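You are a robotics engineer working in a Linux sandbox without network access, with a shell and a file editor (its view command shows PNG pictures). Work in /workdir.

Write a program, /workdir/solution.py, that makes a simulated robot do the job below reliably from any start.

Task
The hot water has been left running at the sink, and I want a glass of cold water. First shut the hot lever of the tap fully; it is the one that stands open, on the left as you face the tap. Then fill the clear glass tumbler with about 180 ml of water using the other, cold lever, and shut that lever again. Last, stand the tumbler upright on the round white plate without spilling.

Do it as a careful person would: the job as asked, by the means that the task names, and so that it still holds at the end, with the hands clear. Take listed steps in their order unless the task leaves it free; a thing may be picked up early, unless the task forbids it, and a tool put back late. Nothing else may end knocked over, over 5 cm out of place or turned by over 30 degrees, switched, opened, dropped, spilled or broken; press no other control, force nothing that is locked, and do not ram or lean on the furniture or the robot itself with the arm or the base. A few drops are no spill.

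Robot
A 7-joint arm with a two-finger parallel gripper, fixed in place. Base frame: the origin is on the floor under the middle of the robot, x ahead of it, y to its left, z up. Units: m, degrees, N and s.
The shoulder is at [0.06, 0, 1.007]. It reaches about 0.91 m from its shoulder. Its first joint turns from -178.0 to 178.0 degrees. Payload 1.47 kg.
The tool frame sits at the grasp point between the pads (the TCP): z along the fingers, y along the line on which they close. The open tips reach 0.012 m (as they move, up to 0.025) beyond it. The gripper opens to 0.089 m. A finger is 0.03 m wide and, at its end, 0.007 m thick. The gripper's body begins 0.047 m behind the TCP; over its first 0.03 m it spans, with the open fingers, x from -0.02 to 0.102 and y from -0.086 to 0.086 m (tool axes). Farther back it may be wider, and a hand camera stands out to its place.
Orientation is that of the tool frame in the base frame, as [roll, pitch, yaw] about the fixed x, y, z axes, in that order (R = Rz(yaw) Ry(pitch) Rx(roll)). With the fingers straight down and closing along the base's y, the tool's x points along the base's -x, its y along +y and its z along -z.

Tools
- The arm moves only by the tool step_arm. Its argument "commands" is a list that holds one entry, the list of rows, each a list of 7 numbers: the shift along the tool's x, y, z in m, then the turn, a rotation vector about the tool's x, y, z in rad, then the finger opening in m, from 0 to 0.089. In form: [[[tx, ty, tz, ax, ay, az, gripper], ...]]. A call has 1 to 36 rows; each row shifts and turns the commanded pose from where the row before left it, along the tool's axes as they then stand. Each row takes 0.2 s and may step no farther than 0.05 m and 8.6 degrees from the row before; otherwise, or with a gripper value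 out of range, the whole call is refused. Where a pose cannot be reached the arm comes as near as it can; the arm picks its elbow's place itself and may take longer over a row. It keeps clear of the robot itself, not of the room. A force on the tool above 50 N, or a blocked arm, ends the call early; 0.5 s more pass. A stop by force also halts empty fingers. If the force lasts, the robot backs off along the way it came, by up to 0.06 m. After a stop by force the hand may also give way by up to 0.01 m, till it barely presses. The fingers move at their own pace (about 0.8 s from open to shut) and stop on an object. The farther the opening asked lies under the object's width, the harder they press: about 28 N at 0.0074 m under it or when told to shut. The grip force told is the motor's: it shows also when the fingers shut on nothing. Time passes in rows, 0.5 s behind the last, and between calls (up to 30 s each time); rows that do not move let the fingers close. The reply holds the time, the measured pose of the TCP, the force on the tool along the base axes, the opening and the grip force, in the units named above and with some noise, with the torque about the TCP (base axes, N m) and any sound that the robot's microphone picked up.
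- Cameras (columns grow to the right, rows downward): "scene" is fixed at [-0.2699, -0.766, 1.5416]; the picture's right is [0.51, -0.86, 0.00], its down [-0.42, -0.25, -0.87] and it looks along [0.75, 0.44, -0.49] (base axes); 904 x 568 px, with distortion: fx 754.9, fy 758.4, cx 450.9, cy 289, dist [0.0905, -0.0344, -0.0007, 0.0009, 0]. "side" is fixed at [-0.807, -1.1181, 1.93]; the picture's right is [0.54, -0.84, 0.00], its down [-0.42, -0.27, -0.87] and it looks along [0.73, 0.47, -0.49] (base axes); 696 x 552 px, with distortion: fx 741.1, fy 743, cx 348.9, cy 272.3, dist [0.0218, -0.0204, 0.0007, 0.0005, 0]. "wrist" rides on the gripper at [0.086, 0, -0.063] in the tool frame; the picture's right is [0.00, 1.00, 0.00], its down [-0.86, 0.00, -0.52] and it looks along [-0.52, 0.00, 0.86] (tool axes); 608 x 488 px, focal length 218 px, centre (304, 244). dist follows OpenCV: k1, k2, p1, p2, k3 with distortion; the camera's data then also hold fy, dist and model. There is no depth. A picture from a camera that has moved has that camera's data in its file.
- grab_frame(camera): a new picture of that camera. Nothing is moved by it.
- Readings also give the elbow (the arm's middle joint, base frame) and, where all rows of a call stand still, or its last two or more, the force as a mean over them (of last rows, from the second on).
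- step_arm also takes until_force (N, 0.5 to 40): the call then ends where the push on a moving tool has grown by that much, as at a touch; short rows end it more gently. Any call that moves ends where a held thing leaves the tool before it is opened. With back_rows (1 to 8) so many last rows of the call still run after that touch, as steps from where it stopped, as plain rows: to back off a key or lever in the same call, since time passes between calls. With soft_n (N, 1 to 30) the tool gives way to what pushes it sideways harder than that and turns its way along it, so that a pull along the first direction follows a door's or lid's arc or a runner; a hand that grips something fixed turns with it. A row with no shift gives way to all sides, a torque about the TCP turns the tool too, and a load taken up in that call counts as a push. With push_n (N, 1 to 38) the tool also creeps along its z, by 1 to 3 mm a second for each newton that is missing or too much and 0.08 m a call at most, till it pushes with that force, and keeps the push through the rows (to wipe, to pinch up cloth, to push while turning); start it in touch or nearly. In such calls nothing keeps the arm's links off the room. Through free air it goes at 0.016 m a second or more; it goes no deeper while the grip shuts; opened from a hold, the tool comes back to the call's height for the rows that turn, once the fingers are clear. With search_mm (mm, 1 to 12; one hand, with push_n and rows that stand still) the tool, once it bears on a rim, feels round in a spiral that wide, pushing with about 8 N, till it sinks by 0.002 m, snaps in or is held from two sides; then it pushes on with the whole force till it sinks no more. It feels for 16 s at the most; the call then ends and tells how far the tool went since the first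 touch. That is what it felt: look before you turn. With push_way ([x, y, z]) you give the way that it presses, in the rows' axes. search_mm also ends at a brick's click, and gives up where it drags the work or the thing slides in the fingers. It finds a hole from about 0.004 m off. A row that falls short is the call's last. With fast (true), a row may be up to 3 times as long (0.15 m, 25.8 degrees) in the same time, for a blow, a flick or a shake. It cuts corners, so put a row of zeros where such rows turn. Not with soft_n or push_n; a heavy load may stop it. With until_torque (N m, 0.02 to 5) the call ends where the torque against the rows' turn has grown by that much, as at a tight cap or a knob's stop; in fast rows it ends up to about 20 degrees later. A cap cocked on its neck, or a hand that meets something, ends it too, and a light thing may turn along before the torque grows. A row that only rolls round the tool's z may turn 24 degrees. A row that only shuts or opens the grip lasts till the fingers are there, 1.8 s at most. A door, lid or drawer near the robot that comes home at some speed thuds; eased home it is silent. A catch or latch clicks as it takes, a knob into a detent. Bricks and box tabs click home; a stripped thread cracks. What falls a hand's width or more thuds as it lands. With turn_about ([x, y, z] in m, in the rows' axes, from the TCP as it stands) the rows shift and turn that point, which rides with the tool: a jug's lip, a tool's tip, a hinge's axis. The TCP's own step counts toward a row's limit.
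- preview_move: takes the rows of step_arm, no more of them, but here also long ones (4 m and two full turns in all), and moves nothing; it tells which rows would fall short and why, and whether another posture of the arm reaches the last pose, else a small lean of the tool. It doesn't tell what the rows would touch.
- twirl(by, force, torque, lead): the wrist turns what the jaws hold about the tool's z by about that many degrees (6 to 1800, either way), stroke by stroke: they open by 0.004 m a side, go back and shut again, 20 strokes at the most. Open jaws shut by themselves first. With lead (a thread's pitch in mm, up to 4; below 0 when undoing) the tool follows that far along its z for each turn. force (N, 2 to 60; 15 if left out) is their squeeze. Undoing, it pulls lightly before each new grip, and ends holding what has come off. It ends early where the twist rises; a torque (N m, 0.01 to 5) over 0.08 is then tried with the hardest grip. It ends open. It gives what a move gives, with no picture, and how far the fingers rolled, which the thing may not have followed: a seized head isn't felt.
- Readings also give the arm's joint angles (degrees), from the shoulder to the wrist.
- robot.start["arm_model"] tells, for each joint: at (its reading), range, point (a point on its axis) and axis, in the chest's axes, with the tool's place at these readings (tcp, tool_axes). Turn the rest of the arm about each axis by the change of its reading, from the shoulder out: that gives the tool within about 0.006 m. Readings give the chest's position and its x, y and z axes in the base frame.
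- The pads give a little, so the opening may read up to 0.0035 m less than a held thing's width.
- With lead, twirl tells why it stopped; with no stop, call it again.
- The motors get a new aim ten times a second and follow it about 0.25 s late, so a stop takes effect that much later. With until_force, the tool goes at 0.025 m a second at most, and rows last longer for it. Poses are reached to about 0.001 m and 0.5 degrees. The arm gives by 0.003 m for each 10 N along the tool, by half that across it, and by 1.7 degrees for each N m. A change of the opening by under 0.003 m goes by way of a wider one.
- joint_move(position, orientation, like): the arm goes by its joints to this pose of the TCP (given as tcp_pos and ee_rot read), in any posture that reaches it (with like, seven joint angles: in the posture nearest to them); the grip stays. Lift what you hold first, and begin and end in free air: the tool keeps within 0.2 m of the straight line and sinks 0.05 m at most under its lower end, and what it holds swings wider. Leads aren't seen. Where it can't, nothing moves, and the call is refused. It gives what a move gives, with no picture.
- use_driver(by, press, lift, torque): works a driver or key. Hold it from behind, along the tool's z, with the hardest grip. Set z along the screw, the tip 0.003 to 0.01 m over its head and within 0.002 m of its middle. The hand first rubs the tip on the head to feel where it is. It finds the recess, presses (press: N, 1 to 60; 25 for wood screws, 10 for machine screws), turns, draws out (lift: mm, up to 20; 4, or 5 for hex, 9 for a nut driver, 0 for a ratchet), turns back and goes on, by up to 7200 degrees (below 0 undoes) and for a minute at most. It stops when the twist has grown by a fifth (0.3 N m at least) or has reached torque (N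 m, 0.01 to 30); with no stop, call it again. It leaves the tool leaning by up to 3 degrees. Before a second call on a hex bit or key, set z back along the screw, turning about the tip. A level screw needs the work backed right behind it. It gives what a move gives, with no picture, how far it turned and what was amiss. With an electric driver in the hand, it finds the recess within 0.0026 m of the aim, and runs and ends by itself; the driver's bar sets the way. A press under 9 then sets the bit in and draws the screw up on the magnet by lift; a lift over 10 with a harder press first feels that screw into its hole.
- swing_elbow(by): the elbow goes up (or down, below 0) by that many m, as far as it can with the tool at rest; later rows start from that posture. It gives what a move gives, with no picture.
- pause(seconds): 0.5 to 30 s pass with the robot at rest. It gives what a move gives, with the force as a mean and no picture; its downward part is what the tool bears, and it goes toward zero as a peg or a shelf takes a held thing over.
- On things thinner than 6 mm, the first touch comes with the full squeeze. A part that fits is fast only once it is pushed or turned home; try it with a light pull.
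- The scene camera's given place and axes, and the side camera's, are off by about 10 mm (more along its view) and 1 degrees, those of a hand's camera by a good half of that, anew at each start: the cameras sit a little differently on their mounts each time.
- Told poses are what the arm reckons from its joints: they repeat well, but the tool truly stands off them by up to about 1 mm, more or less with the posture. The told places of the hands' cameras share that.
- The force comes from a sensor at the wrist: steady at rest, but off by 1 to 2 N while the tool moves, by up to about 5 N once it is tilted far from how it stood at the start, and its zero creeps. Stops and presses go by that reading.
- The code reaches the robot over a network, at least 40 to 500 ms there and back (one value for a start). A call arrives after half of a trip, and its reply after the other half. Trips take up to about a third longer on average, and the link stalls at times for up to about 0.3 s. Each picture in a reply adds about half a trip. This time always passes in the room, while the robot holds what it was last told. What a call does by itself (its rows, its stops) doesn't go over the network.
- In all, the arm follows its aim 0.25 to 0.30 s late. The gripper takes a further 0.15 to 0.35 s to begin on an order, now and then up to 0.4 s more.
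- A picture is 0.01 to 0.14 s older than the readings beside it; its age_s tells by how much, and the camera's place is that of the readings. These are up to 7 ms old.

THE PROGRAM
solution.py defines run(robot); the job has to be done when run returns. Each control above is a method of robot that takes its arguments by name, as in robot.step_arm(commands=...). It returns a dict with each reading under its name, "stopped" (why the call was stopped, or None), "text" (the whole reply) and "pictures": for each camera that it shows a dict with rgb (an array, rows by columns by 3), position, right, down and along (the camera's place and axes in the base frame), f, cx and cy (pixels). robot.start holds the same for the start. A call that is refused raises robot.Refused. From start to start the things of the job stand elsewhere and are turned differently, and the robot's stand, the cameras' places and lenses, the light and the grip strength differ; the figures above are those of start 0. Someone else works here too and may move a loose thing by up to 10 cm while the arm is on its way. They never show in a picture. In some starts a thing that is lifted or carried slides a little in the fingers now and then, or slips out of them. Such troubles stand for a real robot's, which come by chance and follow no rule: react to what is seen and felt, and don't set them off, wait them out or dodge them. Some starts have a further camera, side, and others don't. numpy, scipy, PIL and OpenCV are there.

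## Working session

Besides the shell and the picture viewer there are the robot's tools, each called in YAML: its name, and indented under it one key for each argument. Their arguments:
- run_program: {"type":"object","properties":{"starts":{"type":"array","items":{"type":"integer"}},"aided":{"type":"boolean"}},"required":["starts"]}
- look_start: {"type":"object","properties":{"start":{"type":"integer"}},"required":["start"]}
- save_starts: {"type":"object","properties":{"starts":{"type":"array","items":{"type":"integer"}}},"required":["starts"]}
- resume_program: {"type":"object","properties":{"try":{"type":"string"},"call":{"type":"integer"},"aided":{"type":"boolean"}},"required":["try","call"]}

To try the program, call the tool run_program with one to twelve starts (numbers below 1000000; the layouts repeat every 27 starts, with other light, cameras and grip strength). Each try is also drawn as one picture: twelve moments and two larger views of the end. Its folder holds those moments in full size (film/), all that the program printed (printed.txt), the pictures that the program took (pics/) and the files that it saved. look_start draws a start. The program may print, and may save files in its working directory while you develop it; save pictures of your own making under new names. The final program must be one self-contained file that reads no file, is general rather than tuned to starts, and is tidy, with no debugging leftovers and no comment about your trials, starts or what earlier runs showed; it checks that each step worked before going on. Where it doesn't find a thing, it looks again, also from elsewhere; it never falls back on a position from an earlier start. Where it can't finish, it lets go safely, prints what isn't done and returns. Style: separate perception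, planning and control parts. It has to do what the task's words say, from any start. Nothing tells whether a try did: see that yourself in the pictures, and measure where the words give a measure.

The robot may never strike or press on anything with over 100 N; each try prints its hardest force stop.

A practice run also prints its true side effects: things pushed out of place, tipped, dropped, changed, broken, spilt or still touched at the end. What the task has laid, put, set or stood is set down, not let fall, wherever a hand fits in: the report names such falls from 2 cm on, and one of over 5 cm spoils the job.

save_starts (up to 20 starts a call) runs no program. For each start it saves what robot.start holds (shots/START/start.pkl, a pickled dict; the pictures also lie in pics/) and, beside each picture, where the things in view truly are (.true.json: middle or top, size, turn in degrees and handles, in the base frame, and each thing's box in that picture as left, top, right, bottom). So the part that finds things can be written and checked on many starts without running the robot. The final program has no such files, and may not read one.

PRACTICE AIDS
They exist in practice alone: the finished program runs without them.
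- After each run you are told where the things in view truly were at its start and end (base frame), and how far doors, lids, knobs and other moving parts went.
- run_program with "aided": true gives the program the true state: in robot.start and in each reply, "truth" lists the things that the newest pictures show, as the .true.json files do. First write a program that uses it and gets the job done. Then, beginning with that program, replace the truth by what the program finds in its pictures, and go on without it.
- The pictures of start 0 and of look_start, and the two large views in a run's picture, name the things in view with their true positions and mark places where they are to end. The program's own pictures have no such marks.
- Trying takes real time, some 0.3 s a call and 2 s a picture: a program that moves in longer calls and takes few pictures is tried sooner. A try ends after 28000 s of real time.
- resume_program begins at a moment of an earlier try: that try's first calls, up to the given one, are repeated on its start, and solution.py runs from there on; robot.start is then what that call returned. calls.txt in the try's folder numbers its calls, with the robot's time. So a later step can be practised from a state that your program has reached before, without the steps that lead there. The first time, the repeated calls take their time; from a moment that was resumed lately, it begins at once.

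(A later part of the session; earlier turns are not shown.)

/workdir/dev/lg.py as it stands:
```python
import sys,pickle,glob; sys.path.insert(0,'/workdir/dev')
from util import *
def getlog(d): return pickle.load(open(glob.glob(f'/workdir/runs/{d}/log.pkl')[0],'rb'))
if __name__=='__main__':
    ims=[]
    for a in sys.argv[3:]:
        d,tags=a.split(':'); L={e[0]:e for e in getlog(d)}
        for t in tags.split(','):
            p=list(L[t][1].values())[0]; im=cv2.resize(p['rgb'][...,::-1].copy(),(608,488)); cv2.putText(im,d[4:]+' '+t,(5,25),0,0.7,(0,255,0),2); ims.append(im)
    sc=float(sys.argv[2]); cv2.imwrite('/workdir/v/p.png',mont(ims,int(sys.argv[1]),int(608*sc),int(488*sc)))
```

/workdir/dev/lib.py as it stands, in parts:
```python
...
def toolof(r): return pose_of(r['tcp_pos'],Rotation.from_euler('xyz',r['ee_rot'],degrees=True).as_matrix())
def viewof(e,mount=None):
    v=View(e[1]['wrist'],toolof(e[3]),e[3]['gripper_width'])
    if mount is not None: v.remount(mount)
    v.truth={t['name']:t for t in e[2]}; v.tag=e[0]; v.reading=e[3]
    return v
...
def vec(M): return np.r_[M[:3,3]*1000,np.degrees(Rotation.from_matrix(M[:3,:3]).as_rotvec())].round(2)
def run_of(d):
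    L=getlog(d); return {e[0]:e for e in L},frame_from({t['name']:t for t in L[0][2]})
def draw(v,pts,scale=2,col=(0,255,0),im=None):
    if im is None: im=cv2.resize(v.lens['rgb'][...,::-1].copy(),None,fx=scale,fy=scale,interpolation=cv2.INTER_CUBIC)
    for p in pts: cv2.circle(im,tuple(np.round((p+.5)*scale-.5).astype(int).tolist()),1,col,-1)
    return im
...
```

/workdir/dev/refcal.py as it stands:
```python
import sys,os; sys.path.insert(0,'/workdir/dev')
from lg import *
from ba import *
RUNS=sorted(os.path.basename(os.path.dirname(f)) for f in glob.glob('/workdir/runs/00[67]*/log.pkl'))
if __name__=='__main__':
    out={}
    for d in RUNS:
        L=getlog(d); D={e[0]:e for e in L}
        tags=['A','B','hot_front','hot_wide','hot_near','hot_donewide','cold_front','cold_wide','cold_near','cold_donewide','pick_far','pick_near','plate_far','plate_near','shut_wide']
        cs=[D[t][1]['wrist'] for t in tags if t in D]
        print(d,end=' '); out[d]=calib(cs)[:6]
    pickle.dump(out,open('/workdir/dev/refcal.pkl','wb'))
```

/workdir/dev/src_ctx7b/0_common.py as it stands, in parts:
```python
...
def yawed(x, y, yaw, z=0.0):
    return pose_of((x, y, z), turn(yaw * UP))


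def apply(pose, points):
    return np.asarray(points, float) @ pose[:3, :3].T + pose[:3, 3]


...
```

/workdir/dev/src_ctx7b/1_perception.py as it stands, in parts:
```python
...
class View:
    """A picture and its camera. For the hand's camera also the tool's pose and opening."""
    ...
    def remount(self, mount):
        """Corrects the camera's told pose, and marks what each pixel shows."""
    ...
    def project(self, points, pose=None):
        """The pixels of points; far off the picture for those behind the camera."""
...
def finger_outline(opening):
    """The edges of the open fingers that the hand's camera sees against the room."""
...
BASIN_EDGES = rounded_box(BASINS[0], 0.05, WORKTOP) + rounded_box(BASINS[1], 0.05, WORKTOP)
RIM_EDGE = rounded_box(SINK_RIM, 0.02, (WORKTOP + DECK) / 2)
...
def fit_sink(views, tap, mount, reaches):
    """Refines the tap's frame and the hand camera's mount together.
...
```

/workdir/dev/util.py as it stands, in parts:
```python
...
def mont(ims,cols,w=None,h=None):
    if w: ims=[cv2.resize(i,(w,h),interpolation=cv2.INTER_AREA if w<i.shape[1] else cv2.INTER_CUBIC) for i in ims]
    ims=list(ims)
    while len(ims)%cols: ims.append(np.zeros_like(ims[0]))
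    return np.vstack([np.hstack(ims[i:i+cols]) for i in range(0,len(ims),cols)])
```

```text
truly, parts that move: hot tap turns from 0 (shut) to 85 (open) degrees: 60 at the start, 0 to 60 on the way, 0 at the end; twin lever tap spout turns from 0 (shut) to 60 (open) degrees: 0 at the start, 0 to 0 on the way, -0 at the end; cold tap turns from 0 (shut) to 85 (open) degrees: 0 at the start, 0 to 23.7 on the way, -0 at the end; lamp switch slides from 0 (shut) to 3 (open) mm: -0 at the start, -0 to -0 on the way, -0 at the end
15  75  45  23 -58]
    press_home (array([ 0.0016, -0.0724,  1.0311]), 0.013)
    jump (True, array([13, -7, 43, 99, -2, 74,  1]), array([14, -6, 41, 98, -2, 74,  1]))
    jump (True, array([ 19,  22,  78,  78, -31,  84,  39]), array([ 20,  22,  77,  78, -31,  84,  38]))
    reach ((0.02, 0), 1.34, True)
26_read_lever 273.2 [ 42  18  58  94 -80  74  98] [('hot ', 0.0, None), ('tumb', [0.035, 0.659, 0.96], 0), ('cold', -0.0, None)]
    find_plate [0.209  0.8191 0.914 ]
    find_lever -0.5
The glass holds about 179 ml.
    jump (True, array([ 57,   4,  37, 101, -60,  50,  67]), array([ 57,   4,  37, 101, -61,  50,  68]))
    jump (True, array([ 94, -12,   0, 123, -91,  15,  97]), array([ 91, -12,   2, 123, -91,  15,  97]))
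    reach ((np.float64(32.290522866844526), -30), 1.65, True)
27_close_in 286.7 [  91   -6    4  127 -122   20  130] [('hot ', 0.0, None), ('tumb', [0.035, 0.659, 0.96], 0)]
    find_plate [0.2083 0.8186 0.914 ]
    find_glass [0.0348 0.6595 0.914 ]
28_close_in 289.9 [  91    5    6  127 -136   27  146] [('hot ', 0.0, None), ('tumb', [0.035, 0.659, 0.96], 0)]
    find_plate [0.2084 0.8184 0.914 ]
    find_glass [0.035  0.6595 0.914 ]
29_close_in 295.1 [  88   15    6  114 -137   24  144] [('hot ', 0.0, None), ('tumb', [0.035, 0.659, 0.96], 0)]
    find_plate [0.2084 0.8191 0.914 ]
30_check_hold 300.0 [  88   14    6  113 -135   23  142] [('hot ', 0.0, None), ('tumb', [0.035, 0.66, 0.971], 0)]
    find_plate [0.2085 0.8189 0.914 ]
    check_hold (0.0014, 0.0785, 0.1)
31_check_hold 306.6 [  89   24   -1   98 -115   23  125] [('hot ', 0.0, None), ('tumb', [0.104, 0.723, 0.992], 0)]
    find_plate [0.2091 0.8194 0.914 ]
    check_hold (0.0013, 0.0785, 0.2)
32_check_hold 312.9 [ 88  38  -3  79 -96  27 109] [('hot ', 0.0, None), ('tumb', [0.174, 0.787, 0.991], 0)]
    find_plate [0.2089 0.8198 0.914 ]
    check_hold (0.0009, 0.0785, 0.3)
33_check_hold 317.5 [ 85  47  -1  64 -86  32  99] [('hot ', 0.0, None), ('tumb', [0.208, 0.82, 0.992], 0)]
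    find_plate None
    check_hold (0.0013, 0.0785, 0.3)
    stopped 322.5 stopped in row 18: the force on the tool changed by as much as was asked; the commanded pose now lies on the row's line, as far along as the tool got [-0.1, -0.9, -2.1] [ 86  49  -2  65 -89  31 104]
    lower -0.0011
34_see_it_stand 330.1 [ 90  30  -1  84 -88  36 104] [('hot ', 0.0, None), ('tumb', [0.209, 0.82, 0.966], 0)]
    find_plate [0.209  0.8195 0.914 ]
    find_glass [0.2092 0.8201 0.92  ]
Done.
cpu 31.186294756 time 332.3

start 238: the program ran to its end; ended at 456 s after 203 calls; force stops 0; side effects: none; picture: runs/018_start238/film.png
truly, at the start (base frame, m): hot tap middle [0.454, -0.634, 0.977], turned to 60.0 degrees (shut 0.0, open 85.0); tumbler middle [0.481, -0.141, 0.96], turned -45.0 degrees; plate top [0.798, -0.227, 0.92], turned 134.0 degrees; twin lever tap spout middle [0.362, -0.631, 1.141], turned to 0.0 degrees (shut 0.0, open 60.0)
truly, at the end (base frame, m): hot tap middle [0.467, -0.646, 0.987], turned to 0.0 degrees (shut 0.0, open 85.0); tumbler middle [0.798, -0.224, 0.966], turned -76.0 degrees; plate top [0.798, -0.227, 0.92], turned 134.0 degrees; side plate middle [0.798, -0.227, 0.924], turned 134.0 degrees; left sink stopper middle [0.613, -0.492, 0.93], turned -135.0 degrees; table lamp middle [0.778, 0.078, 1.049], turned -45.0 degrees; lamp switch middle [0.754, 0.055, 0.945], slid to -0.0 (shut 0.0, open 0.003)
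truly, parts that move: hot tap turns from 0 (shut) to 85 (open) degrees: 60 at the start, 0 to 60 on the way, 0 at the end; twin lever tap spout turns from 0 (shut) to 60 (open) degrees: 0 at the start, 0 to 0 on the way, 0 at the end; cold tap turns from 0 (shut) to 85 (open) degrees: 0 at the start, 0 to 18.6 on the way, -0 at the end; lamp switch slides from 0 (shut) to 3 (open) mm: -0 at the start, -0 to -0 on the way, -0 at the end; bread maker warm key slides from 0 (shut) to 2 (open) mm: -0 at the start, -0 to -0 on the way, -0 at the end
, -0.141, 0.96], 0)]
    find_plate [ 0.7978 -0.224   0.914 ]
36_check_hold 377.8 [  86    8 -136  138   78   81 -132] [('hot ', 0.0, None), ('tumb', [0.48, -0.14, 0.972], 0)]
    find_plate [ 0.7976 -0.2239  0.914 ]
    check_hold (0.0015, 0.0768, 2.5)
37_check_hold 384.8 [  90  -11 -127  125   77   60 -127] [('hot ', 0.0, None), ('tumb', [0.573, -0.165, 0.967], 1)]
    find_plate [ 0.7978 -0.2241  0.914 ]
    check_hold (0.0055, 0.0771, 0.4)
    stopped 388.3 stopped in row 8: the force on the tool changed by as much as was asked; the commanded pose now lies on the row's line, as far along as the tool got [-1.7, 0.7, -3.0] [  90  -12 -126  125   77   59 -127]
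    lower -0.0006
    reach ((np.float64(87.22516484719647), 45), 0.44, False)
38_close_in 404.7 [  77   -6 -127  118   67   79 -120] [('hot ', 0.0, None), ('tumb', [0.573, -0.166, 0.96], 0)]
    find_plate [ 0.7976 -0.2234  0.914 ]
    find_glass [ 0.5736 -0.163   0.914 ]
39_close_in 408.5 [  84  -15 -130  123   67   68 -128] [('hot ', 0.0, None), ('tumb', [0.573, -0.166, 0.96], 0)]
    find_plate [ 0.7979 -0.2239  0.914 ]
    find_glass [ 0.5734 -0.1634  0.914 ]
40_close_in 414.2 [  91  -16 -128  122   71   61 -127] [('hot ', 0.0, None), ('tumb', [0.573, -0.166, 0.96], 0)]
    find_plate [ 0.7982 -0.2241  0.914 ]
41_check_hold 419.9 [  90  -15 -127  122   71   62 -125] [('hot ', 0.0, None), ('tumb', [0.573, -0.164, 0.971], 0)]
    find_plate [ 0.7982 -0.224   0.914 ]
    check_hold (0.0014, 0.0775, 1.6)
42_check_hold 427.1 [ 102  -27 -128  108   67   47 -116] [('hot ', 0.0, None), ('tumb', [0.662, -0.189, 0.991], 0)]
    find_plate [ 0.7977 -0.2245  0.914 ]
    check_hold (0.001, 0.0775, 1.1)
43_check_hold 434.1 [ 118  -40 -134   89   60   38 -107] [('hot ', 0.0, None), ('tumb', [0.752, -0.214, 0.991], 0)]
    find_plate None
    check_hold (0.001, 0.0775, 0.7)
44_check_hold 439.1 [ 125  -47 -137   78   54   34 -100] [('hot ', 0.0, None), ('tumb', [0.798, -0.224, 0.992], 1)]
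    find_plate None
    check_hold (0.0015, 0.0771, 0.8)
    stopped 444.6 stopped in row 18: the force on the tool changed by as much as was asked; the commanded pose now lies on the row's line, as far along as the tool got [-1.5, 1.1, -2.1] [ 125  -49 -136   79   56   33 -104]
    lower -0.0002
45_see_it_stand 453.2 [ 112  -35 -134   88   58   42 -101] [('hot ', 0.0, None), ('tumb', [0.798, -0.224, 0.966], 0)]
    find_plate [ 0.7977 -0.2242  0.914 ]
    find_glass [ 0.7987 -0.2214  0.92  ]
Done.
cpu 35.208395972 time 456.1

start 239: the program ran to its end; ended at 94 s after 42 calls; force stops 0; side effects: none; picture: runs/018_start239/film.png
truly, at the start (base frame, m): hot tap middle [0.819, -0.027, 0.977], turned to 60.0 degrees (shut 0.0, open 85.0); tumbler middle [0.49, 0.34, 0.96], turned 0.0 degrees; plate top [0.711, 0.448, 0.92], turned -171.0 degrees
truly, at the end (base frame, m): hot tap middle [0.837, -0.027, 0.987], turned to 0.1 degrees (shut 0.0, open 85.0); tumbler middle [0.49, 0.34, 0.96], turned 0.0 degrees; plate top [0.711, 0.448, 0.92], turned -171.0 degrees; twin lever tap spout middle [0.752, -0.091, 1.141], turned to 0.0 degrees (shut 0.0, open 60.0)
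truly, parts that move: hot tap turns from 0 (shut) to 85 (open) degrees: 60 at the start, 0.1 to 60 on the way, 0.1 at the end; twin lever tap spout turns from 0 (shut) to 60 (open) degrees: 0 at the start, 0 to 0 on the way, 0 at the end; cold tap turns from 0 (shut) to 85 (open) degrees: 0 at the start, 0 to 0 on the way, 0 at the end
    find_sink (array([ 0.826, -0.078]), 0.0, 1.31)
    reach ((-0.02, 8), 0.39, False)
1_survey 10.1 [  5 -49  10 127   8  61   0] [('hot ', 60.0, None), ('tumb', [0.49, 0.34, 0.96], 0)]
    find_sink (array([ 0.826, -0.084]), 0.0, 1.33)
    fit_sink (array([ 0.8032, -0.1037]), -1.98, array([ 0.0025, -0.0074, -0.0009]), 0.64)
    reach ((0.0, -8), 0.63, False)
2_survey 18.8 [-27 -22  55 122 -49  48  89] [('hot ', 60.0, None), ('tumb', [0.49, 0.34, 0.96], 0)]
    reach ((0.02, -8), 0.13, False)
3_survey 27.7 [ -9 -32 -26 114   3  58 -27] [('hot ', 60.0, None), ('tumb', [0.49, 0.34, 0.96], 0)]
    reach ((-0.02, -8), 0.46, False)
4_survey 32.8 [ 34 -29 -68 123  36  26 -75] [('hot ', 60.0, None), ('tumb', [0.49, 0.34, 0.96], 0), ('cold', 0.0, None)]
    fit_sink (array([ 0.8087, -0.0963]), -0.68, array([-0.    , -0.0092, -0.0015]), 0.56)
    find_swivel -8.0
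    find_lever 49.0
    find_lever None
    find_plate None
    find_glass [0.4854 0.3404 0.914 ]
    reach None
    reach ((-0.02, 8), 0.14, False)
    jump (True, array([-18, -16,  31, 103,   7,  75,   3]), array([-17, -15,  31, 103,   7,  75,   4]))
    reach ((30, 34, 12), 4.99, True)
    stopped 59.6 stopped in row 24: the force on the tool changed by as much as was asked; the commanded pose now lies on the row's line, as far along as the tool got [3.5, -0.6, 0.1] [-135  -40  125   91  -10   17   49]
    press_home (array([0.0245, 0.0828, 1.0501]), 0.0132)
    jump (True, array([-154,   48,  135,  111,  -22,   67,  -17]), array([-151,   50,  135,  111,  -24,   67,  -15]))
    reach ((-0.02, -8), 1.23, True)
5_read_lever 81.5 [-129   59  105  121  -32   26  -27] [('hot ', 0.1, None), ('tumb', [0.49, 0.34, 0.96], 0), ('cold', 0.0, None)]
    find_lever None
    reach ((0.0, 0), 0.0, False)
6_read_lever 85.3 [-151   50  135  111  -24   67  -15] [('hot ', 0.1, None), ('tumb', [0.49, 0.34, 0.96], 0)]
    find_lever None
Trouble: the lever cannot be made out.
    reach ((0.0, -8), 0.33, False)
7_read_lever 89.4 [-125   56  102  119  -30   24  -28] [('hot ', 0.1, None), ('tumb', [0.49, 0.34, 0.96], 0), ('cold', 0.0, None)]
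    find_lever None
    reach ((0.0, 0), 0.0, False)
8_read_lever 93.3 [-151   50  135  110  -24   68  -14] [('hot ', 0.1, None), ('tumb', [0.49, 0.34, 0.96], 0)]
    find_lever None
Trouble: the lever cannot be made out.
Not done: shut the hot lever; draw the cold water; stand the glass on the plate
cpu 11.954646515 time 93.3

start 240: the program ran to its end; ended at 367 s after 170 calls; force stops 0; side effects: none; picture: runs/018_start240/film.png
truly, at the start (base frame, m): hot tap middle [0.596, -0.492, 0.977], turned to 60.0 degrees (shut 0.0, open 85.0); tumbler middle [0.622, 0.0, 0.96], turned -45.0 degrees; plate top [0.851, -0.116, 0.92], turned 128.0 degrees; twin lever tap spout middle [0.503, -0.49, 1.141], turned to 0.0 degrees (shut 0.0, open 60.0)
truly, at the end (base frame, m): hot tap middle [0.608, -0.505, 0.987], turned to -0.0 degrees (shut 0.0, open 85.0); tumbler middle [0.852, -0.118, 0.966], turned -79.0 degrees; plate top [0.851, -0.116, 0.92], turned 128.0 degrees; side plate middle [0.851, -0.116, 0.924], turned 128.0 degrees; left sink stopper middle [0.769, -0.335, 0.93], turned -135.0 degrees; table lamp middle [0.919, 0.22, 1.049], turned -45.0 degrees; lamp switch middle [0.896, 0.196, 0.945], slid to -0.0 (shut 0.0, open 0.003); twin lever tap spout middle [0.503, -0.49, 1.141], turned to 0.0 degrees (shut 0.0, open 60.0)
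truly, parts that move: hot tap turns from 0 (shut) to 85 (open) degrees: 60 at the start, -0 to 60 on the way, -0 at the end; twin lever tap spout turns from 0 (shut) to 60 (open) degrees: 0 at the start, 0 to 0 on the way, 0 at the end; cold tap turns from 0 (shut) to 85 (open) degrees: 0 at the start, 0 to 23.1 on the way, 0 at the end; lamp switch slides from 0 (shut) to 3 (open) mm: -0 at the start, -0 to -0 on the way, -0 at the end
e force on the tool changed by as much as was asked; the commanded pose now lies on the row's line, as far along as the tool got [-3.2, 2.9, 0.8] [-81  37  29  79  44  38 -74]
    stopped 291.2 stopped in row 6: the force on the tool changed by as much as was asked; the commanded pose now lies on the row's line, as far along as the tool got [-3.4, 2.6, 0.2] [-81  37  28  78  43  38 -73]
    press_home (array([ 0.0007, -0.0723,  1.0326]), 0.0129)
    reach ((0.02, 8), 1.13, False)
27_read_lever 307.8 [-110  -78   67  122   63   41    5] [('hot ', -0.0, None), ('tumb', [0.625, 0.002, 0.96], 0), ('cold', 0.0, None)]
    find_plate [ 0.8514 -0.1159  0.914 ]
    find_lever -0.5
The glass holds about 181 ml.
    reach ((np.float64(105.14411378183806), 30), 0.73, False)
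28_close_in 323.0 [ -81   12   53  114   65   74 -118] [('hot ', -0.0, None), ('tumb', [0.625, 0.002, 0.96], 0)]
    find_plate [ 0.8509 -0.117   0.914 ]
    find_glass [0.6252 0.002  0.914 ]
29_close_in 325.9 [ -75   21   52  118   64   64 -125] [('hot ', -0.0, None), ('tumb', [0.625, 0.002, 0.96], 0)]
    find_plate [ 0.8506 -0.1171  0.914 ]
    find_glass [0.6249 0.0017 0.914 ]
30_close_in 330.7 [ -69   22   54  117   67   57 -124] [('hot ', -0.0, None), ('tumb', [0.625, 0.002, 0.96], 0)]
    find_plate None
31_check_hold 335.2 [ -69   21   54  117   67   58 -123] [('hot ', -0.0, None), ('tumb', [0.625, 0.002, 0.971], 0)]
    find_plate None
    check_hold (0.0011, 0.078, 1.3)
32_check_hold 341.5 [ -61   29   52  106   69   42 -116] [('hot ', -0.0, None), ('tumb', [0.71, -0.043, 0.982], 1)]
    find_plate [ 0.8509 -0.1165  0.914 ]
    check_hold (0.0012, 0.078, 1.2)
33_check_hold 347.8 [ -49   38   46   92   69   25 -109] [('hot ', -0.0, None), ('tumb', [0.796, -0.087, 0.991], 1)]
    find_plate [ 0.8505 -0.117   0.914 ]
    check_hold (0.0022, 0.0771, 0.3)
34_check_hold 352.6 [ -39   46   41   78   66   16 -102] [('hot ', -0.0, None), ('tumb', [0.852, -0.117, 0.99], 1)]
    find_plate None
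    check_hold (0.0023, 0.0771, 0.7)
    stopped 357.2 stopped in row 17: the force on the tool changed by as much as was asked; the commanded pose now lies on the row's line, as far along as the tool got [-0.2, -0.5, -2.5] [ -40   48   43   78   68   15 -107]
    lower -0.001
35_see_it_stand 364.5 [ -55   30   48   94   71   22 -104] [('hot ', -0.0, None), ('tumb', [0.852, -0.118, 0.966], 0)]
    find_plate [ 0.8503 -0.1167  0.914 ]
    find_glass [ 0.8528 -0.1176  0.92  ]
Done.
cpu 32.316397691 time 366.5

start 241: the program ran to its end; ended at 370 s after 154 calls; force stops 0; side effects: none; picture: runs/018_start241/film.png
truly, at the start (base frame, m): hot tap middle [0.819, 0.023, 0.977], turned to 60.0 degrees (shut 0.0, open 85.0); tumbler middle [0.49, 0.39, 0.96], turned 0.0 degrees; plate top [0.702, 0.395, 0.92], turned -119.0 degrees
truly, at the end (base frame, m): hot tap middle [0.837, 0.023, 0.987], turned to 0.0 degrees (shut 0.0, open 85.0); tumbler middle [0.705, 0.396, 0.966], turned -40.0 degrees; plate top [0.702, 0.395, 0.92], turned -119.0 degrees; side plate middle [0.702, 0.395, 0.924], turned -119.0 degrees; table lamp middle [0.545, 0.755, 1.049], turned 0.0 degrees; left sink stopper middle [0.831, 0.148, 0.93], turned -90.0 degrees
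truly, parts that move: hot tap turns from 0 (shut) to 85 (open) degrees: 60 at the start, 0 to 60 on the way, 0 at the end; twin lever tap spout turns from 0 (shut) to 60 (open) degrees: 0 at the start, 0 to 0 on the way, -0 at the end; cold tap turns from 0 (shut) to 85 (open) degrees: 0 at the start, 0 to 23.8 on the way, -0 at the end; lamp switch slides from 0 (shut) to 3 (open) mm: -0 at the start, -0 to -0 on the way, -0 at the end
as far along as the tool got [1.8, -2.4, -0.5] [-52  58  64  75 -22  25 -25]
    stopped 283.2 stopped in row 5: the force on the tool changed by as much as was asked; the commanded pose now lies on the row's line, as far along as the tool got [-2.8, -1.7, 0.7] [-52  58  64  75 -22  25 -26]
    press_home (array([ 0.0061, -0.0721,  1.032 ]), 0.0133)
    jump (True, array([-108,    6,  136,   94,   -9,   76,   19]), array([-101,    7,  131,   95,  -11,   76,   20]))
    reach ((0.02, 8), 0.47, False)
26_read_lever 301.4 [-109    8  145  117  -74   48   92] [('hot ', 0.0, None), ('tumb', [0.491, 0.393, 0.96], 0), ('cold', -0.0, None)]
    find_plate [0.7012 0.3952 0.914 ]
    find_lever 1.0
The glass holds about 181 ml.
    reach ((np.float64(27.405706327096183), -30), 1.14, False)
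27_close_in 316.8 [ -99   25  149  144 -117   32  118] [('hot ', 0.0, None), ('tumb', [0.491, 0.393, 0.96], 0)]
    find_plate [0.701  0.3954 0.914 ]
    find_glass [0.4916 0.3933 0.914 ]
28_close_in 320.8 [ -93   12  143  143 -134   34  140] [('hot ', 0.0, None), ('tumb', [0.491, 0.393, 0.96], 0)]
    find_plate [0.7014 0.3951 0.914 ]
    find_glass [0.4918 0.393  0.914 ]
29_close_in 326.8 [ -92   -2  136  130 -140   25  151] [('hot ', 0.0, None), ('tumb', [0.491, 0.393, 0.96], 0)]
    find_plate [0.7018 0.3952 0.914 ]
30_check_hold 332.6 [ -91   -1  136  129 -138   24  147] [('hot ', 0.0, None), ('tumb', [0.491, 0.393, 0.971], 0)]
    find_plate [0.7018 0.395  0.914 ]
    check_hold (0.0014, 0.0788, 0.1)
31_check_hold 340.1 [ -98  -16  134  112 -121   17  141] [('hot ', 0.0, None), ('tumb', [0.584, 0.394, 0.992], 0)]
    find_plate [0.7049 0.3951 0.914 ]
    check_hold (0.0013, 0.0788, 0.5)
32_check_hold 347.7 [-109  -34  135   94  -89   14  121] [('hot ', 0.0, None), ('tumb', [0.68, 0.395, 0.991], 0)]
    find_plate None
    check_hold (0.0017, 0.0788, 0.4)
33_check_hold 352.4 [-114  -37  139   89  -81   18  114] [('hot ', 0.0, None), ('tumb', [0.704, 0.395, 0.99], 0)]
    find_plate None
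    check_hold (0.0014, 0.0788, 0.8)
    stopped 358.0 stopped in row 17: the force on the tool changed by as much as was asked; the commanded pose now lies on the row's line, as far along as the tool got [1.4, -2.5, -3.3] [-112  -40  137   89  -84   16  120]
    lower -0.0005
34_see_it_stand 367.1 [-98 -21 133 104 -83  27 112] [('hot ', 0.0, None), ('tumb', [0.705, 0.396, 0.966], 0)]
    find_plate [0.7014 0.3947 0.914 ]
    find_glass [0.7054 0.3954 0.92  ]
Done.
cpu 30.808493812 time 369.9

start 250: the program ran to its end; ended at 427 s after 215 calls; force stops 0; side effects: none; picture: runs/018_start250/film.png
truly, at the start (base frame, m): hot tap middle [0.454, -0.563, 0.977], turned to 60.0 degrees (shut 0.0, open 85.0); tumbler middle [0.481, -0.071, 0.96], turned -45.0 degrees; plate top [0.781, -0.274, 0.92], turned 39.0 degrees; twin lever tap spout middle [0.362, -0.561, 1.141], turned to 0.0 degrees (shut 0.0, open 60.0)
truly, at the end (base frame, m): hot tap middle [0.467, -0.576, 0.987], turned to -0.0 degrees (shut 0.0, open 85.0); tumbler middle [0.782, -0.274, 0.966], turned -25.0 degrees; plate top [0.781, -0.274, 0.92], turned 39.0 degrees; side plate middle [0.781, -0.274, 0.924], turned 39.0 degrees; left sink stopper middle [0.631, -0.403, 0.93], turned -135.0 degrees; table lamp middle [0.778, 0.149, 1.049], turned -45.0 degrees; lamp switch middle [0.754, 0.125, 0.945], slid to -0.0 (shut 0.0, open 0.003)
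truly, parts that move: hot tap turns from 0 (shut) to 85 (open) degrees: 60 at the start, 0 to 60 on the way, -0 at the end; twin lever tap spout turns from 0 (shut) to 60 (open) degrees: 0 at the start, 0 to 0 on the way, 0 at the end; cold tap turns from 0 (shut) to 85 (open) degrees: 0 at the start, 0 to 21.7 on the way, 0 at the end; lamp switch slides from 0 (shut) to 3 (open) mm: -0 at the start, -0 to -0 on the way, -0 at the end
37  77  83  62 -85]
    press_home (array([ 0.0002, -0.0745,  1.0312]), 0.0129)
    jump (True, array([-10, -34, -42, 106,  -9,  82, -13]), array([-11, -33, -42, 106,  -9,  82, -14]))
    jump (True, array([ 36, -47, -42, 113, -38,  91,  31]), array([ 33, -45, -41, 114, -36,  89,  30]))
    reach ((-0.02, 8), 1.36, True)
35_read_lever 361.8 [ 11 -49 -23 147 -81  56  84] [('hot ', -0.0, None), ('tumb', [0.479, -0.068, 0.96], 0)]
    find_plate [ 0.7796 -0.2734  0.914 ]
    find_lever 1.5
The glass holds about 181 ml.
    reach ((np.float64(-9.374252364383516), -30), 0.68, False)
36_close_in 374.9 [ 16 -31  17 151 -67  71 117] [('hot ', -0.0, None), ('tumb', [0.479, -0.068, 0.96], 0)]
    find_plate [ 0.7782 -0.2719  0.914 ]
    find_glass [ 0.4798 -0.0683  0.914 ]
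37_close_in 378.0 [ 13 -22  17 155 -76  67 131] [('hot ', -0.0, None), ('tumb', [0.479, -0.068, 0.96], 0)]
    find_plate [ 0.7769 -0.2717  0.914 ]
    find_glass [ 0.4796 -0.0683  0.914 ]
38_close_in 383.0 [  6 -18  10 153 -87  60 131] [('hot ', -0.0, None), ('tumb', [0.479, -0.068, 0.96], 0)]
    find_plate [ 0.7782 -0.2729  0.914 ]
39_check_hold 387.6 [  6 -20  10 152 -86  60 129] [('hot ', -0.0, None), ('tumb', [0.48, -0.068, 0.971], 0)]
    find_plate [ 0.7775 -0.2723  0.914 ]
    check_hold (0.0011, 0.077, 0.3)
40_check_hold 393.8 [  0  -6   3 140 -98  52 130] [('hot ', -0.0, None), ('tumb', [0.557, -0.121, 0.971], 0)]
    find_plate [ 0.7798 -0.2738  0.914 ]
    check_hold (0.0008, 0.077, 0.3)
41_check_hold 400.3 [  -4    7   -1  124 -103   45  129] [('hot ', -0.0, None), ('tumb', [0.636, -0.175, 0.971], 0)]
    find_plate [ 0.7803 -0.2745  0.914 ]
    check_hold (0.0007, 0.077, 0.4)
42_check_hold 407.0 [  -8   20   -4  104 -101   37  121] [('hot ', -0.0, None), ('tumb', [0.715, -0.229, 0.991], 0)]
    find_plate [ 0.7819 -0.2743  0.914 ]
    check_hold (0.0005, 0.077, 0.4)
43_check_hold 412.8 [-13  34  -4  85 -95  32 112] [('hot ', -0.0, None), ('tumb', [0.781, -0.274, 0.991], 0)]
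    find_plate None
    check_hold (0.0008, 0.077, 0.4)
    stopped 417.6 stopped in row 18: the force on the tool changed by as much as was asked; the commanded pose now lies on the row's line, as far along as the tool got [0.3, -0.1, -1.6] [-12  36  -5  85 -98  32 116]
    lower -0.0008
44_see_it_stand 425.3 [ -7  18  -3 100 -92  38 111] [('hot ', -0.0, None), ('tumb', [0.782, -0.274, 0.966], 0)]
    find_plate [ 0.7806 -0.274   0.914 ]
    find_glass [ 0.7827 -0.2744  0.92  ]
Done.
cpu 45.274058205 time 427.4
```

```bash
cd /workdir; grep -h fit_sink runs/01[3-8]*/printed.txt | sed 's/.*, //' | tr -d ')' | sort | uniq -c | tr '\n' ' '; python3 dev/lg.py 2 1.15 018_start239:1_survey,2_survey,3_survey,4_survey
```

```text
      1 0.56       1 0.64       1 0.86       1 0.88       1 0.9      11 0.92       5 0.93       7 0.94      10 0.95       6 0.96       8 0.97       4 0.98 
```

View /workdir/v/p.png

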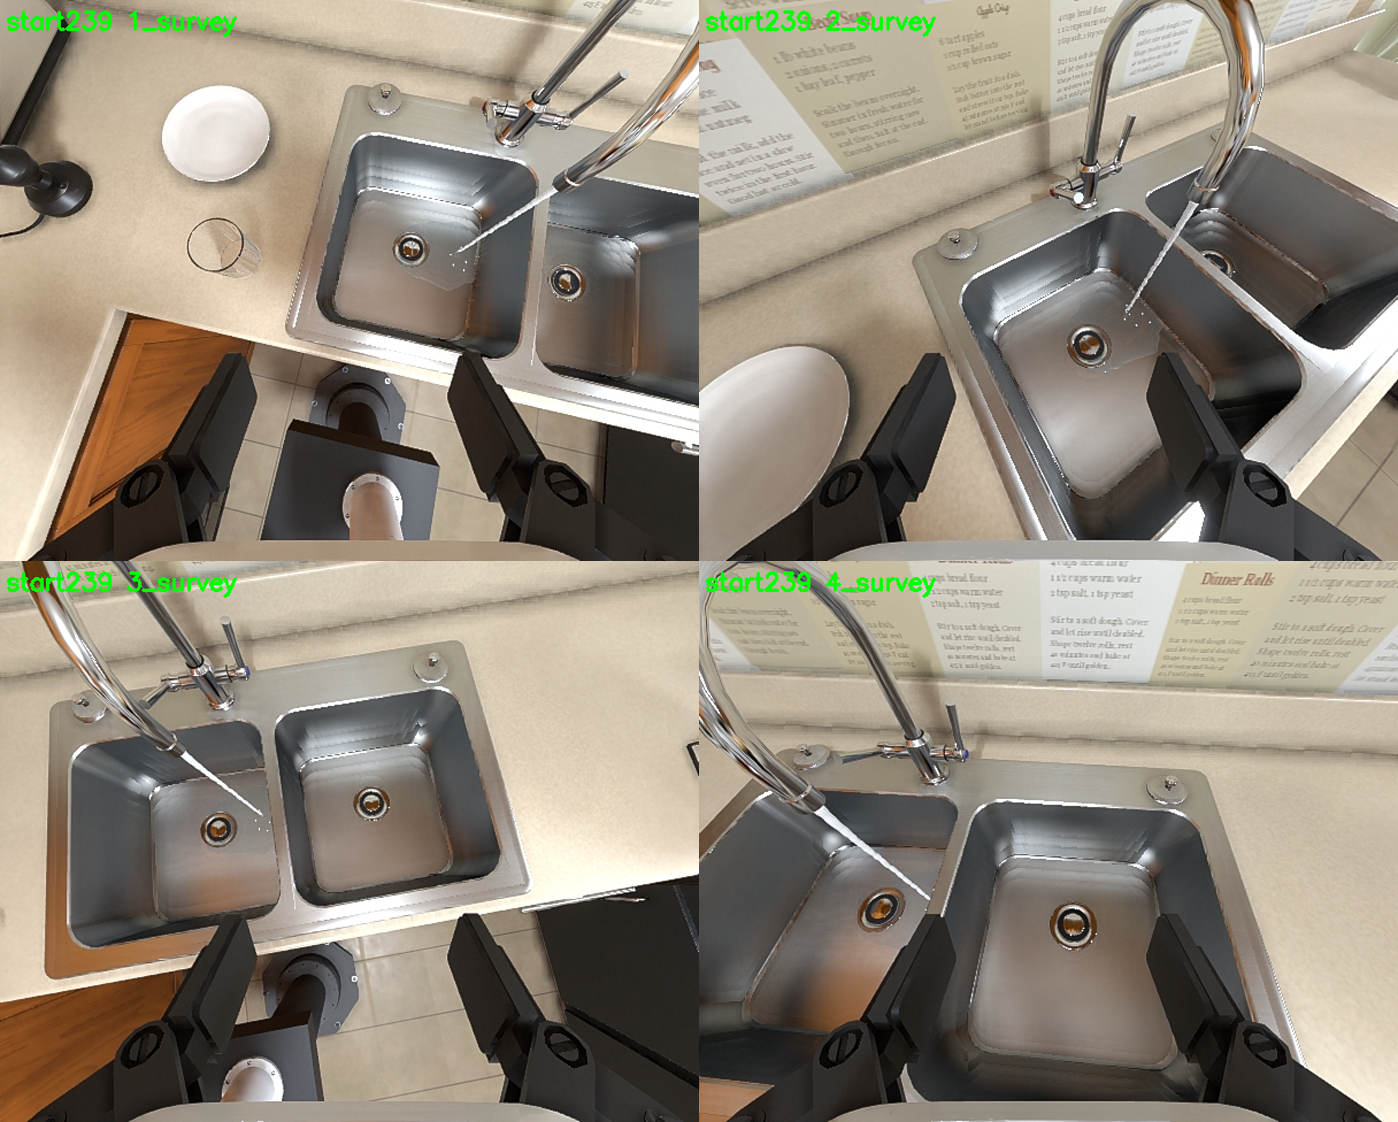

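```bash
cd /workdir/dev; cat > t_sink.py <<'E'
from lib import *
def startviews(L):
    e=L['start']; r=e[3]
    return [View(p,toolof(r),r['gripper_width']) if c=='wrist' else View(p) for c,p in e[1].items()]
def show(T): return T[:2,3].round(4),round(float(np.degrees(np.arctan2(T[1,0],T[0,0]))),2)
if __name__=='__main__':
    L,tap=run_of('018_start239'); print('true',show(tap))
    V=[v for v in startviews(L) if v.tool is not None]+[viewof(L[f'{i}_survey']) for i in (1,2,3,4)]
    t0=yawed(.826,-.084,0)
    for rs in ((12,),(12,8),(12,8,5),(12,8,5,3)):
        T,M,s=fit_sink(V[:2],t0,np.eye(4),rs); print(rs,show(T),vec(M),round(s,2))
    T,M,s=fit_sink(V[1:2],t0,np.eye(4),(12,8,5,3)); print('only 1',show(T),vec(M),round(s,2))
    T,M,s=fit_sink(V,t0,np.eye(4),(12,8,5,3)); print('all',show(T),vec(M),round(s,2))
    T,M,s=fit_sink(V,tap,np.eye(4),(12,8,5,3)); print('all from true',show(T),vec(M),round(s,2))
    T,M,s=fit_sink(V,tap,np.eye(4),(20,20,12,12,8,5,3)); print('all from true, wide',show(T),vec(M),round(s,2))
    ims=[]
    for v in V[:2]:
        v.remount(np.eye(4)); im=draw(v,v.project(apply(t0,(BASIN_EDGES+RIM_EDGE).points)),2,(0,0,255)); im=draw(v,v.project(apply(tap,(BASIN_EDGES+RIM_EDGE).points)),2,(0,255,0),im)
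        im=draw(v,v.project(apply(v.tool,finger_outline(v.opening).points)),2,(0,255,255),im); ims.append(im)
    cv2.imwrite('/workdir/v/p.png',mont(ims,2,1000,803))
E
python3 t_sink.py
```

```text
true (array([ 0.837, -0.091]), 0.0)
(12,) (array([ 0.8096, -0.0967]), -0.67) [ 0.7  -7.41 -1.6  -1.05 -0.27  1.39] 0.49
(12, 8) (array([ 0.806, -0.101]), -1.5) [ 1.59 -7.4  -1.48 -1.07 -0.39  1.94] 0.6
(12, 8, 5) (array([ 0.8043, -0.1028]), -1.83) [ 2.15 -7.74 -1.31 -1.03 -0.52  2.12] 0.61
(12, 8, 5, 3) (array([ 0.8032, -0.1037]), -1.98) [ 2.51 -7.44 -0.86 -0.91 -0.64  2.21] 0.64
only 1 (array([ 0.838, -0.088]), 0.3) [-0.22 -6.71 -3.52  0.58 -0.29  0.12] 0.95
all (array([ 0.8357, -0.0905]), 0.09) [-0.36 -6.12 -3.73  0.43 -0.23  0.29] 0.97
all from true (array([ 0.8357, -0.0905]), 0.09) [-0.36 -6.12 -3.73  0.43 -0.23  0.29] 0.97
all from true, wide (array([ 0.8357, -0.0905]), 0.09) [-0.35 -6.12 -3.73  0.43 -0.23  0.29] 0.97
```

View /workdir/v/p.png

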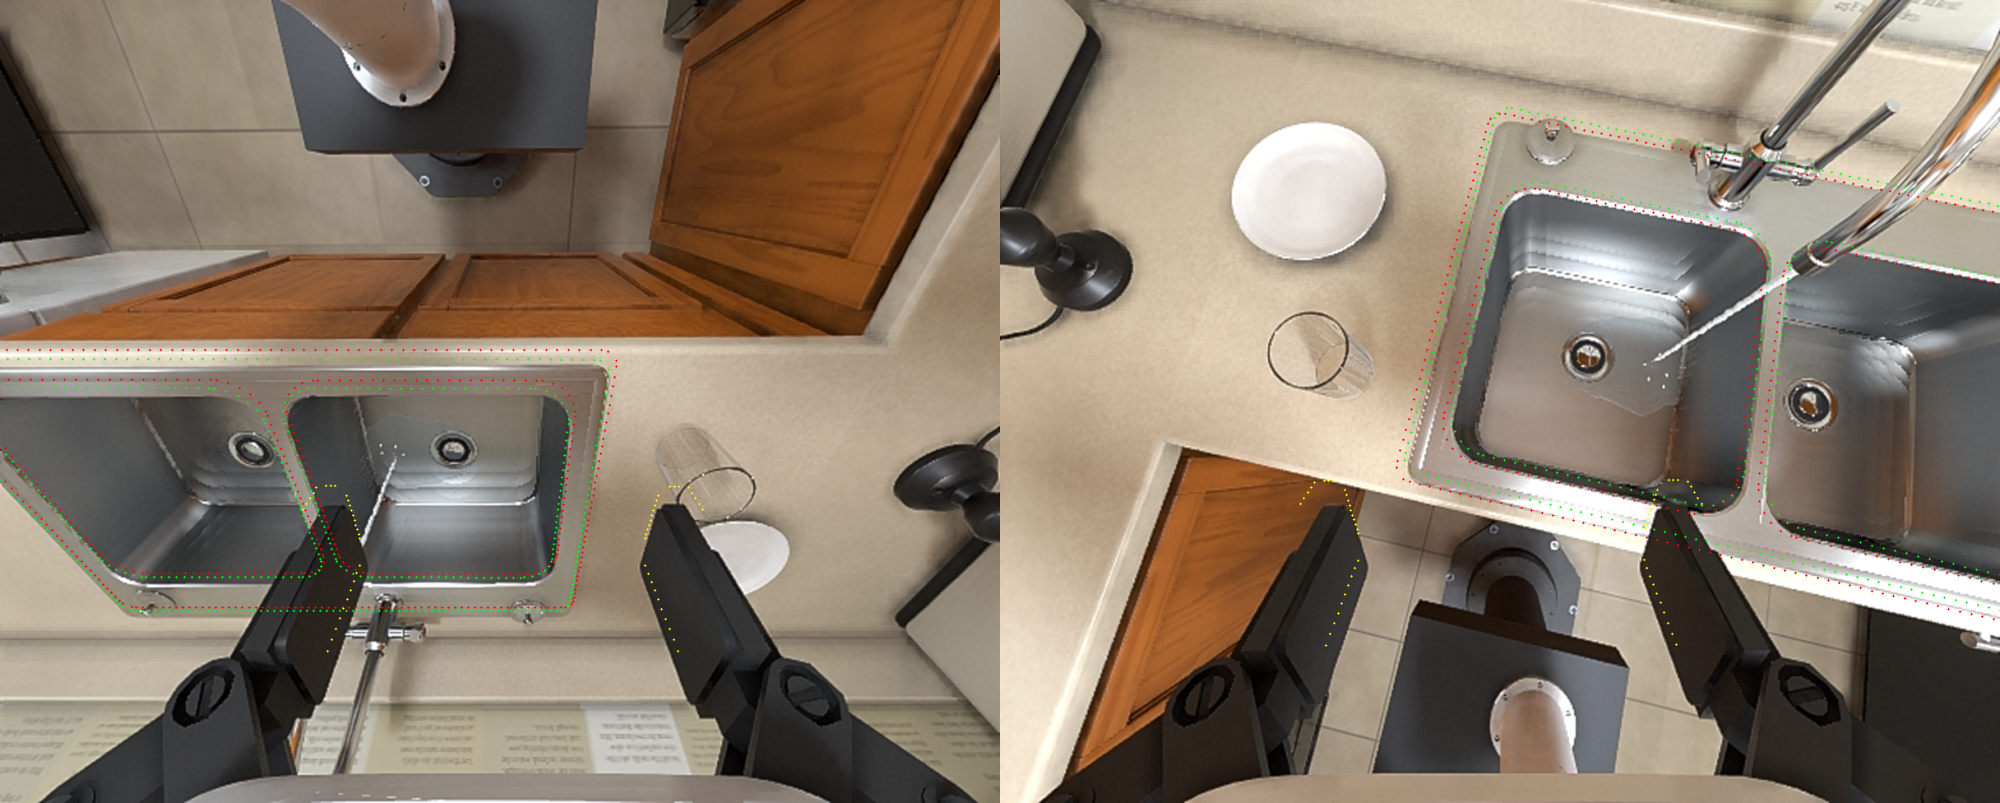

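```bash
cd /workdir && wc -l src/* && ls dev runs | head -120
```

```text
  142 src/0_common.py
  461 src/1_perception.py
  403 src/2_planning.py
   89 src/3_arm.py
  446 src/4_job.py
 1541 total
dev:
avg.py
ba.py
base.py
best.pkl
build.sh
cheat.py
collect.py
e1.py
e2.py
e3.py
fake.py
fit.pkl
kin.py
lg.py
lib.py
lv.npy
mkcal.py
mkres.py
pl.sh
plantest.py
pm.py
refcal.pkl
refcal.py
slip1.py
src_ctx3
src_ctx6
src_ctx7a
src_ctx7b
t_coarse.py
t_coarse2.py
t_crop.py
t_crop2.py
t_crop3.py
t_far.py
t_fit.py
t_gate.py
t_gate2.py
t_glass.py
t_h235.py
t_held.py
t_held2.py
t_hot.py
t_hot2.py
t_hot3.py
t_hot4.py
t_hot5.py
t_j.py
t_j2.py
t_j3.py
t_j4.py
t_j5.py
t_lev.py
t_marg.py
t_marg2.py
t_near.py
t_ov.py
t_ov2.py
t_pl.py
t_sink.py
t_tilt.py
t_tube.py
t_tube2.py
t_wat.py
t_wt.py
t_z.py
top.py
tune.py
util.py
wrap.py

runs:
003_start1
004_start1
005_start1
006_start16
006_start3
007_start0
007_start11
007_start13
007_start2
007_start20
007_start22
007_start24
007_start5
007_start7
007_start9
008_start7
009_start24
009_start7
010_start24
011_start43
011_start45
013_start107
013_start2
014_start108
014_start112
014_start116
014_start118
015_start217
015_start219
015_start221
015_start222
015_start223
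015_start225
015_start227
015_start235
016_start221
016_start223
017_start223
018_start228
018_start229
018_start230
018_start231
018_start233
018_start236
018_start237
018_start238
018_start239
018_start240
```

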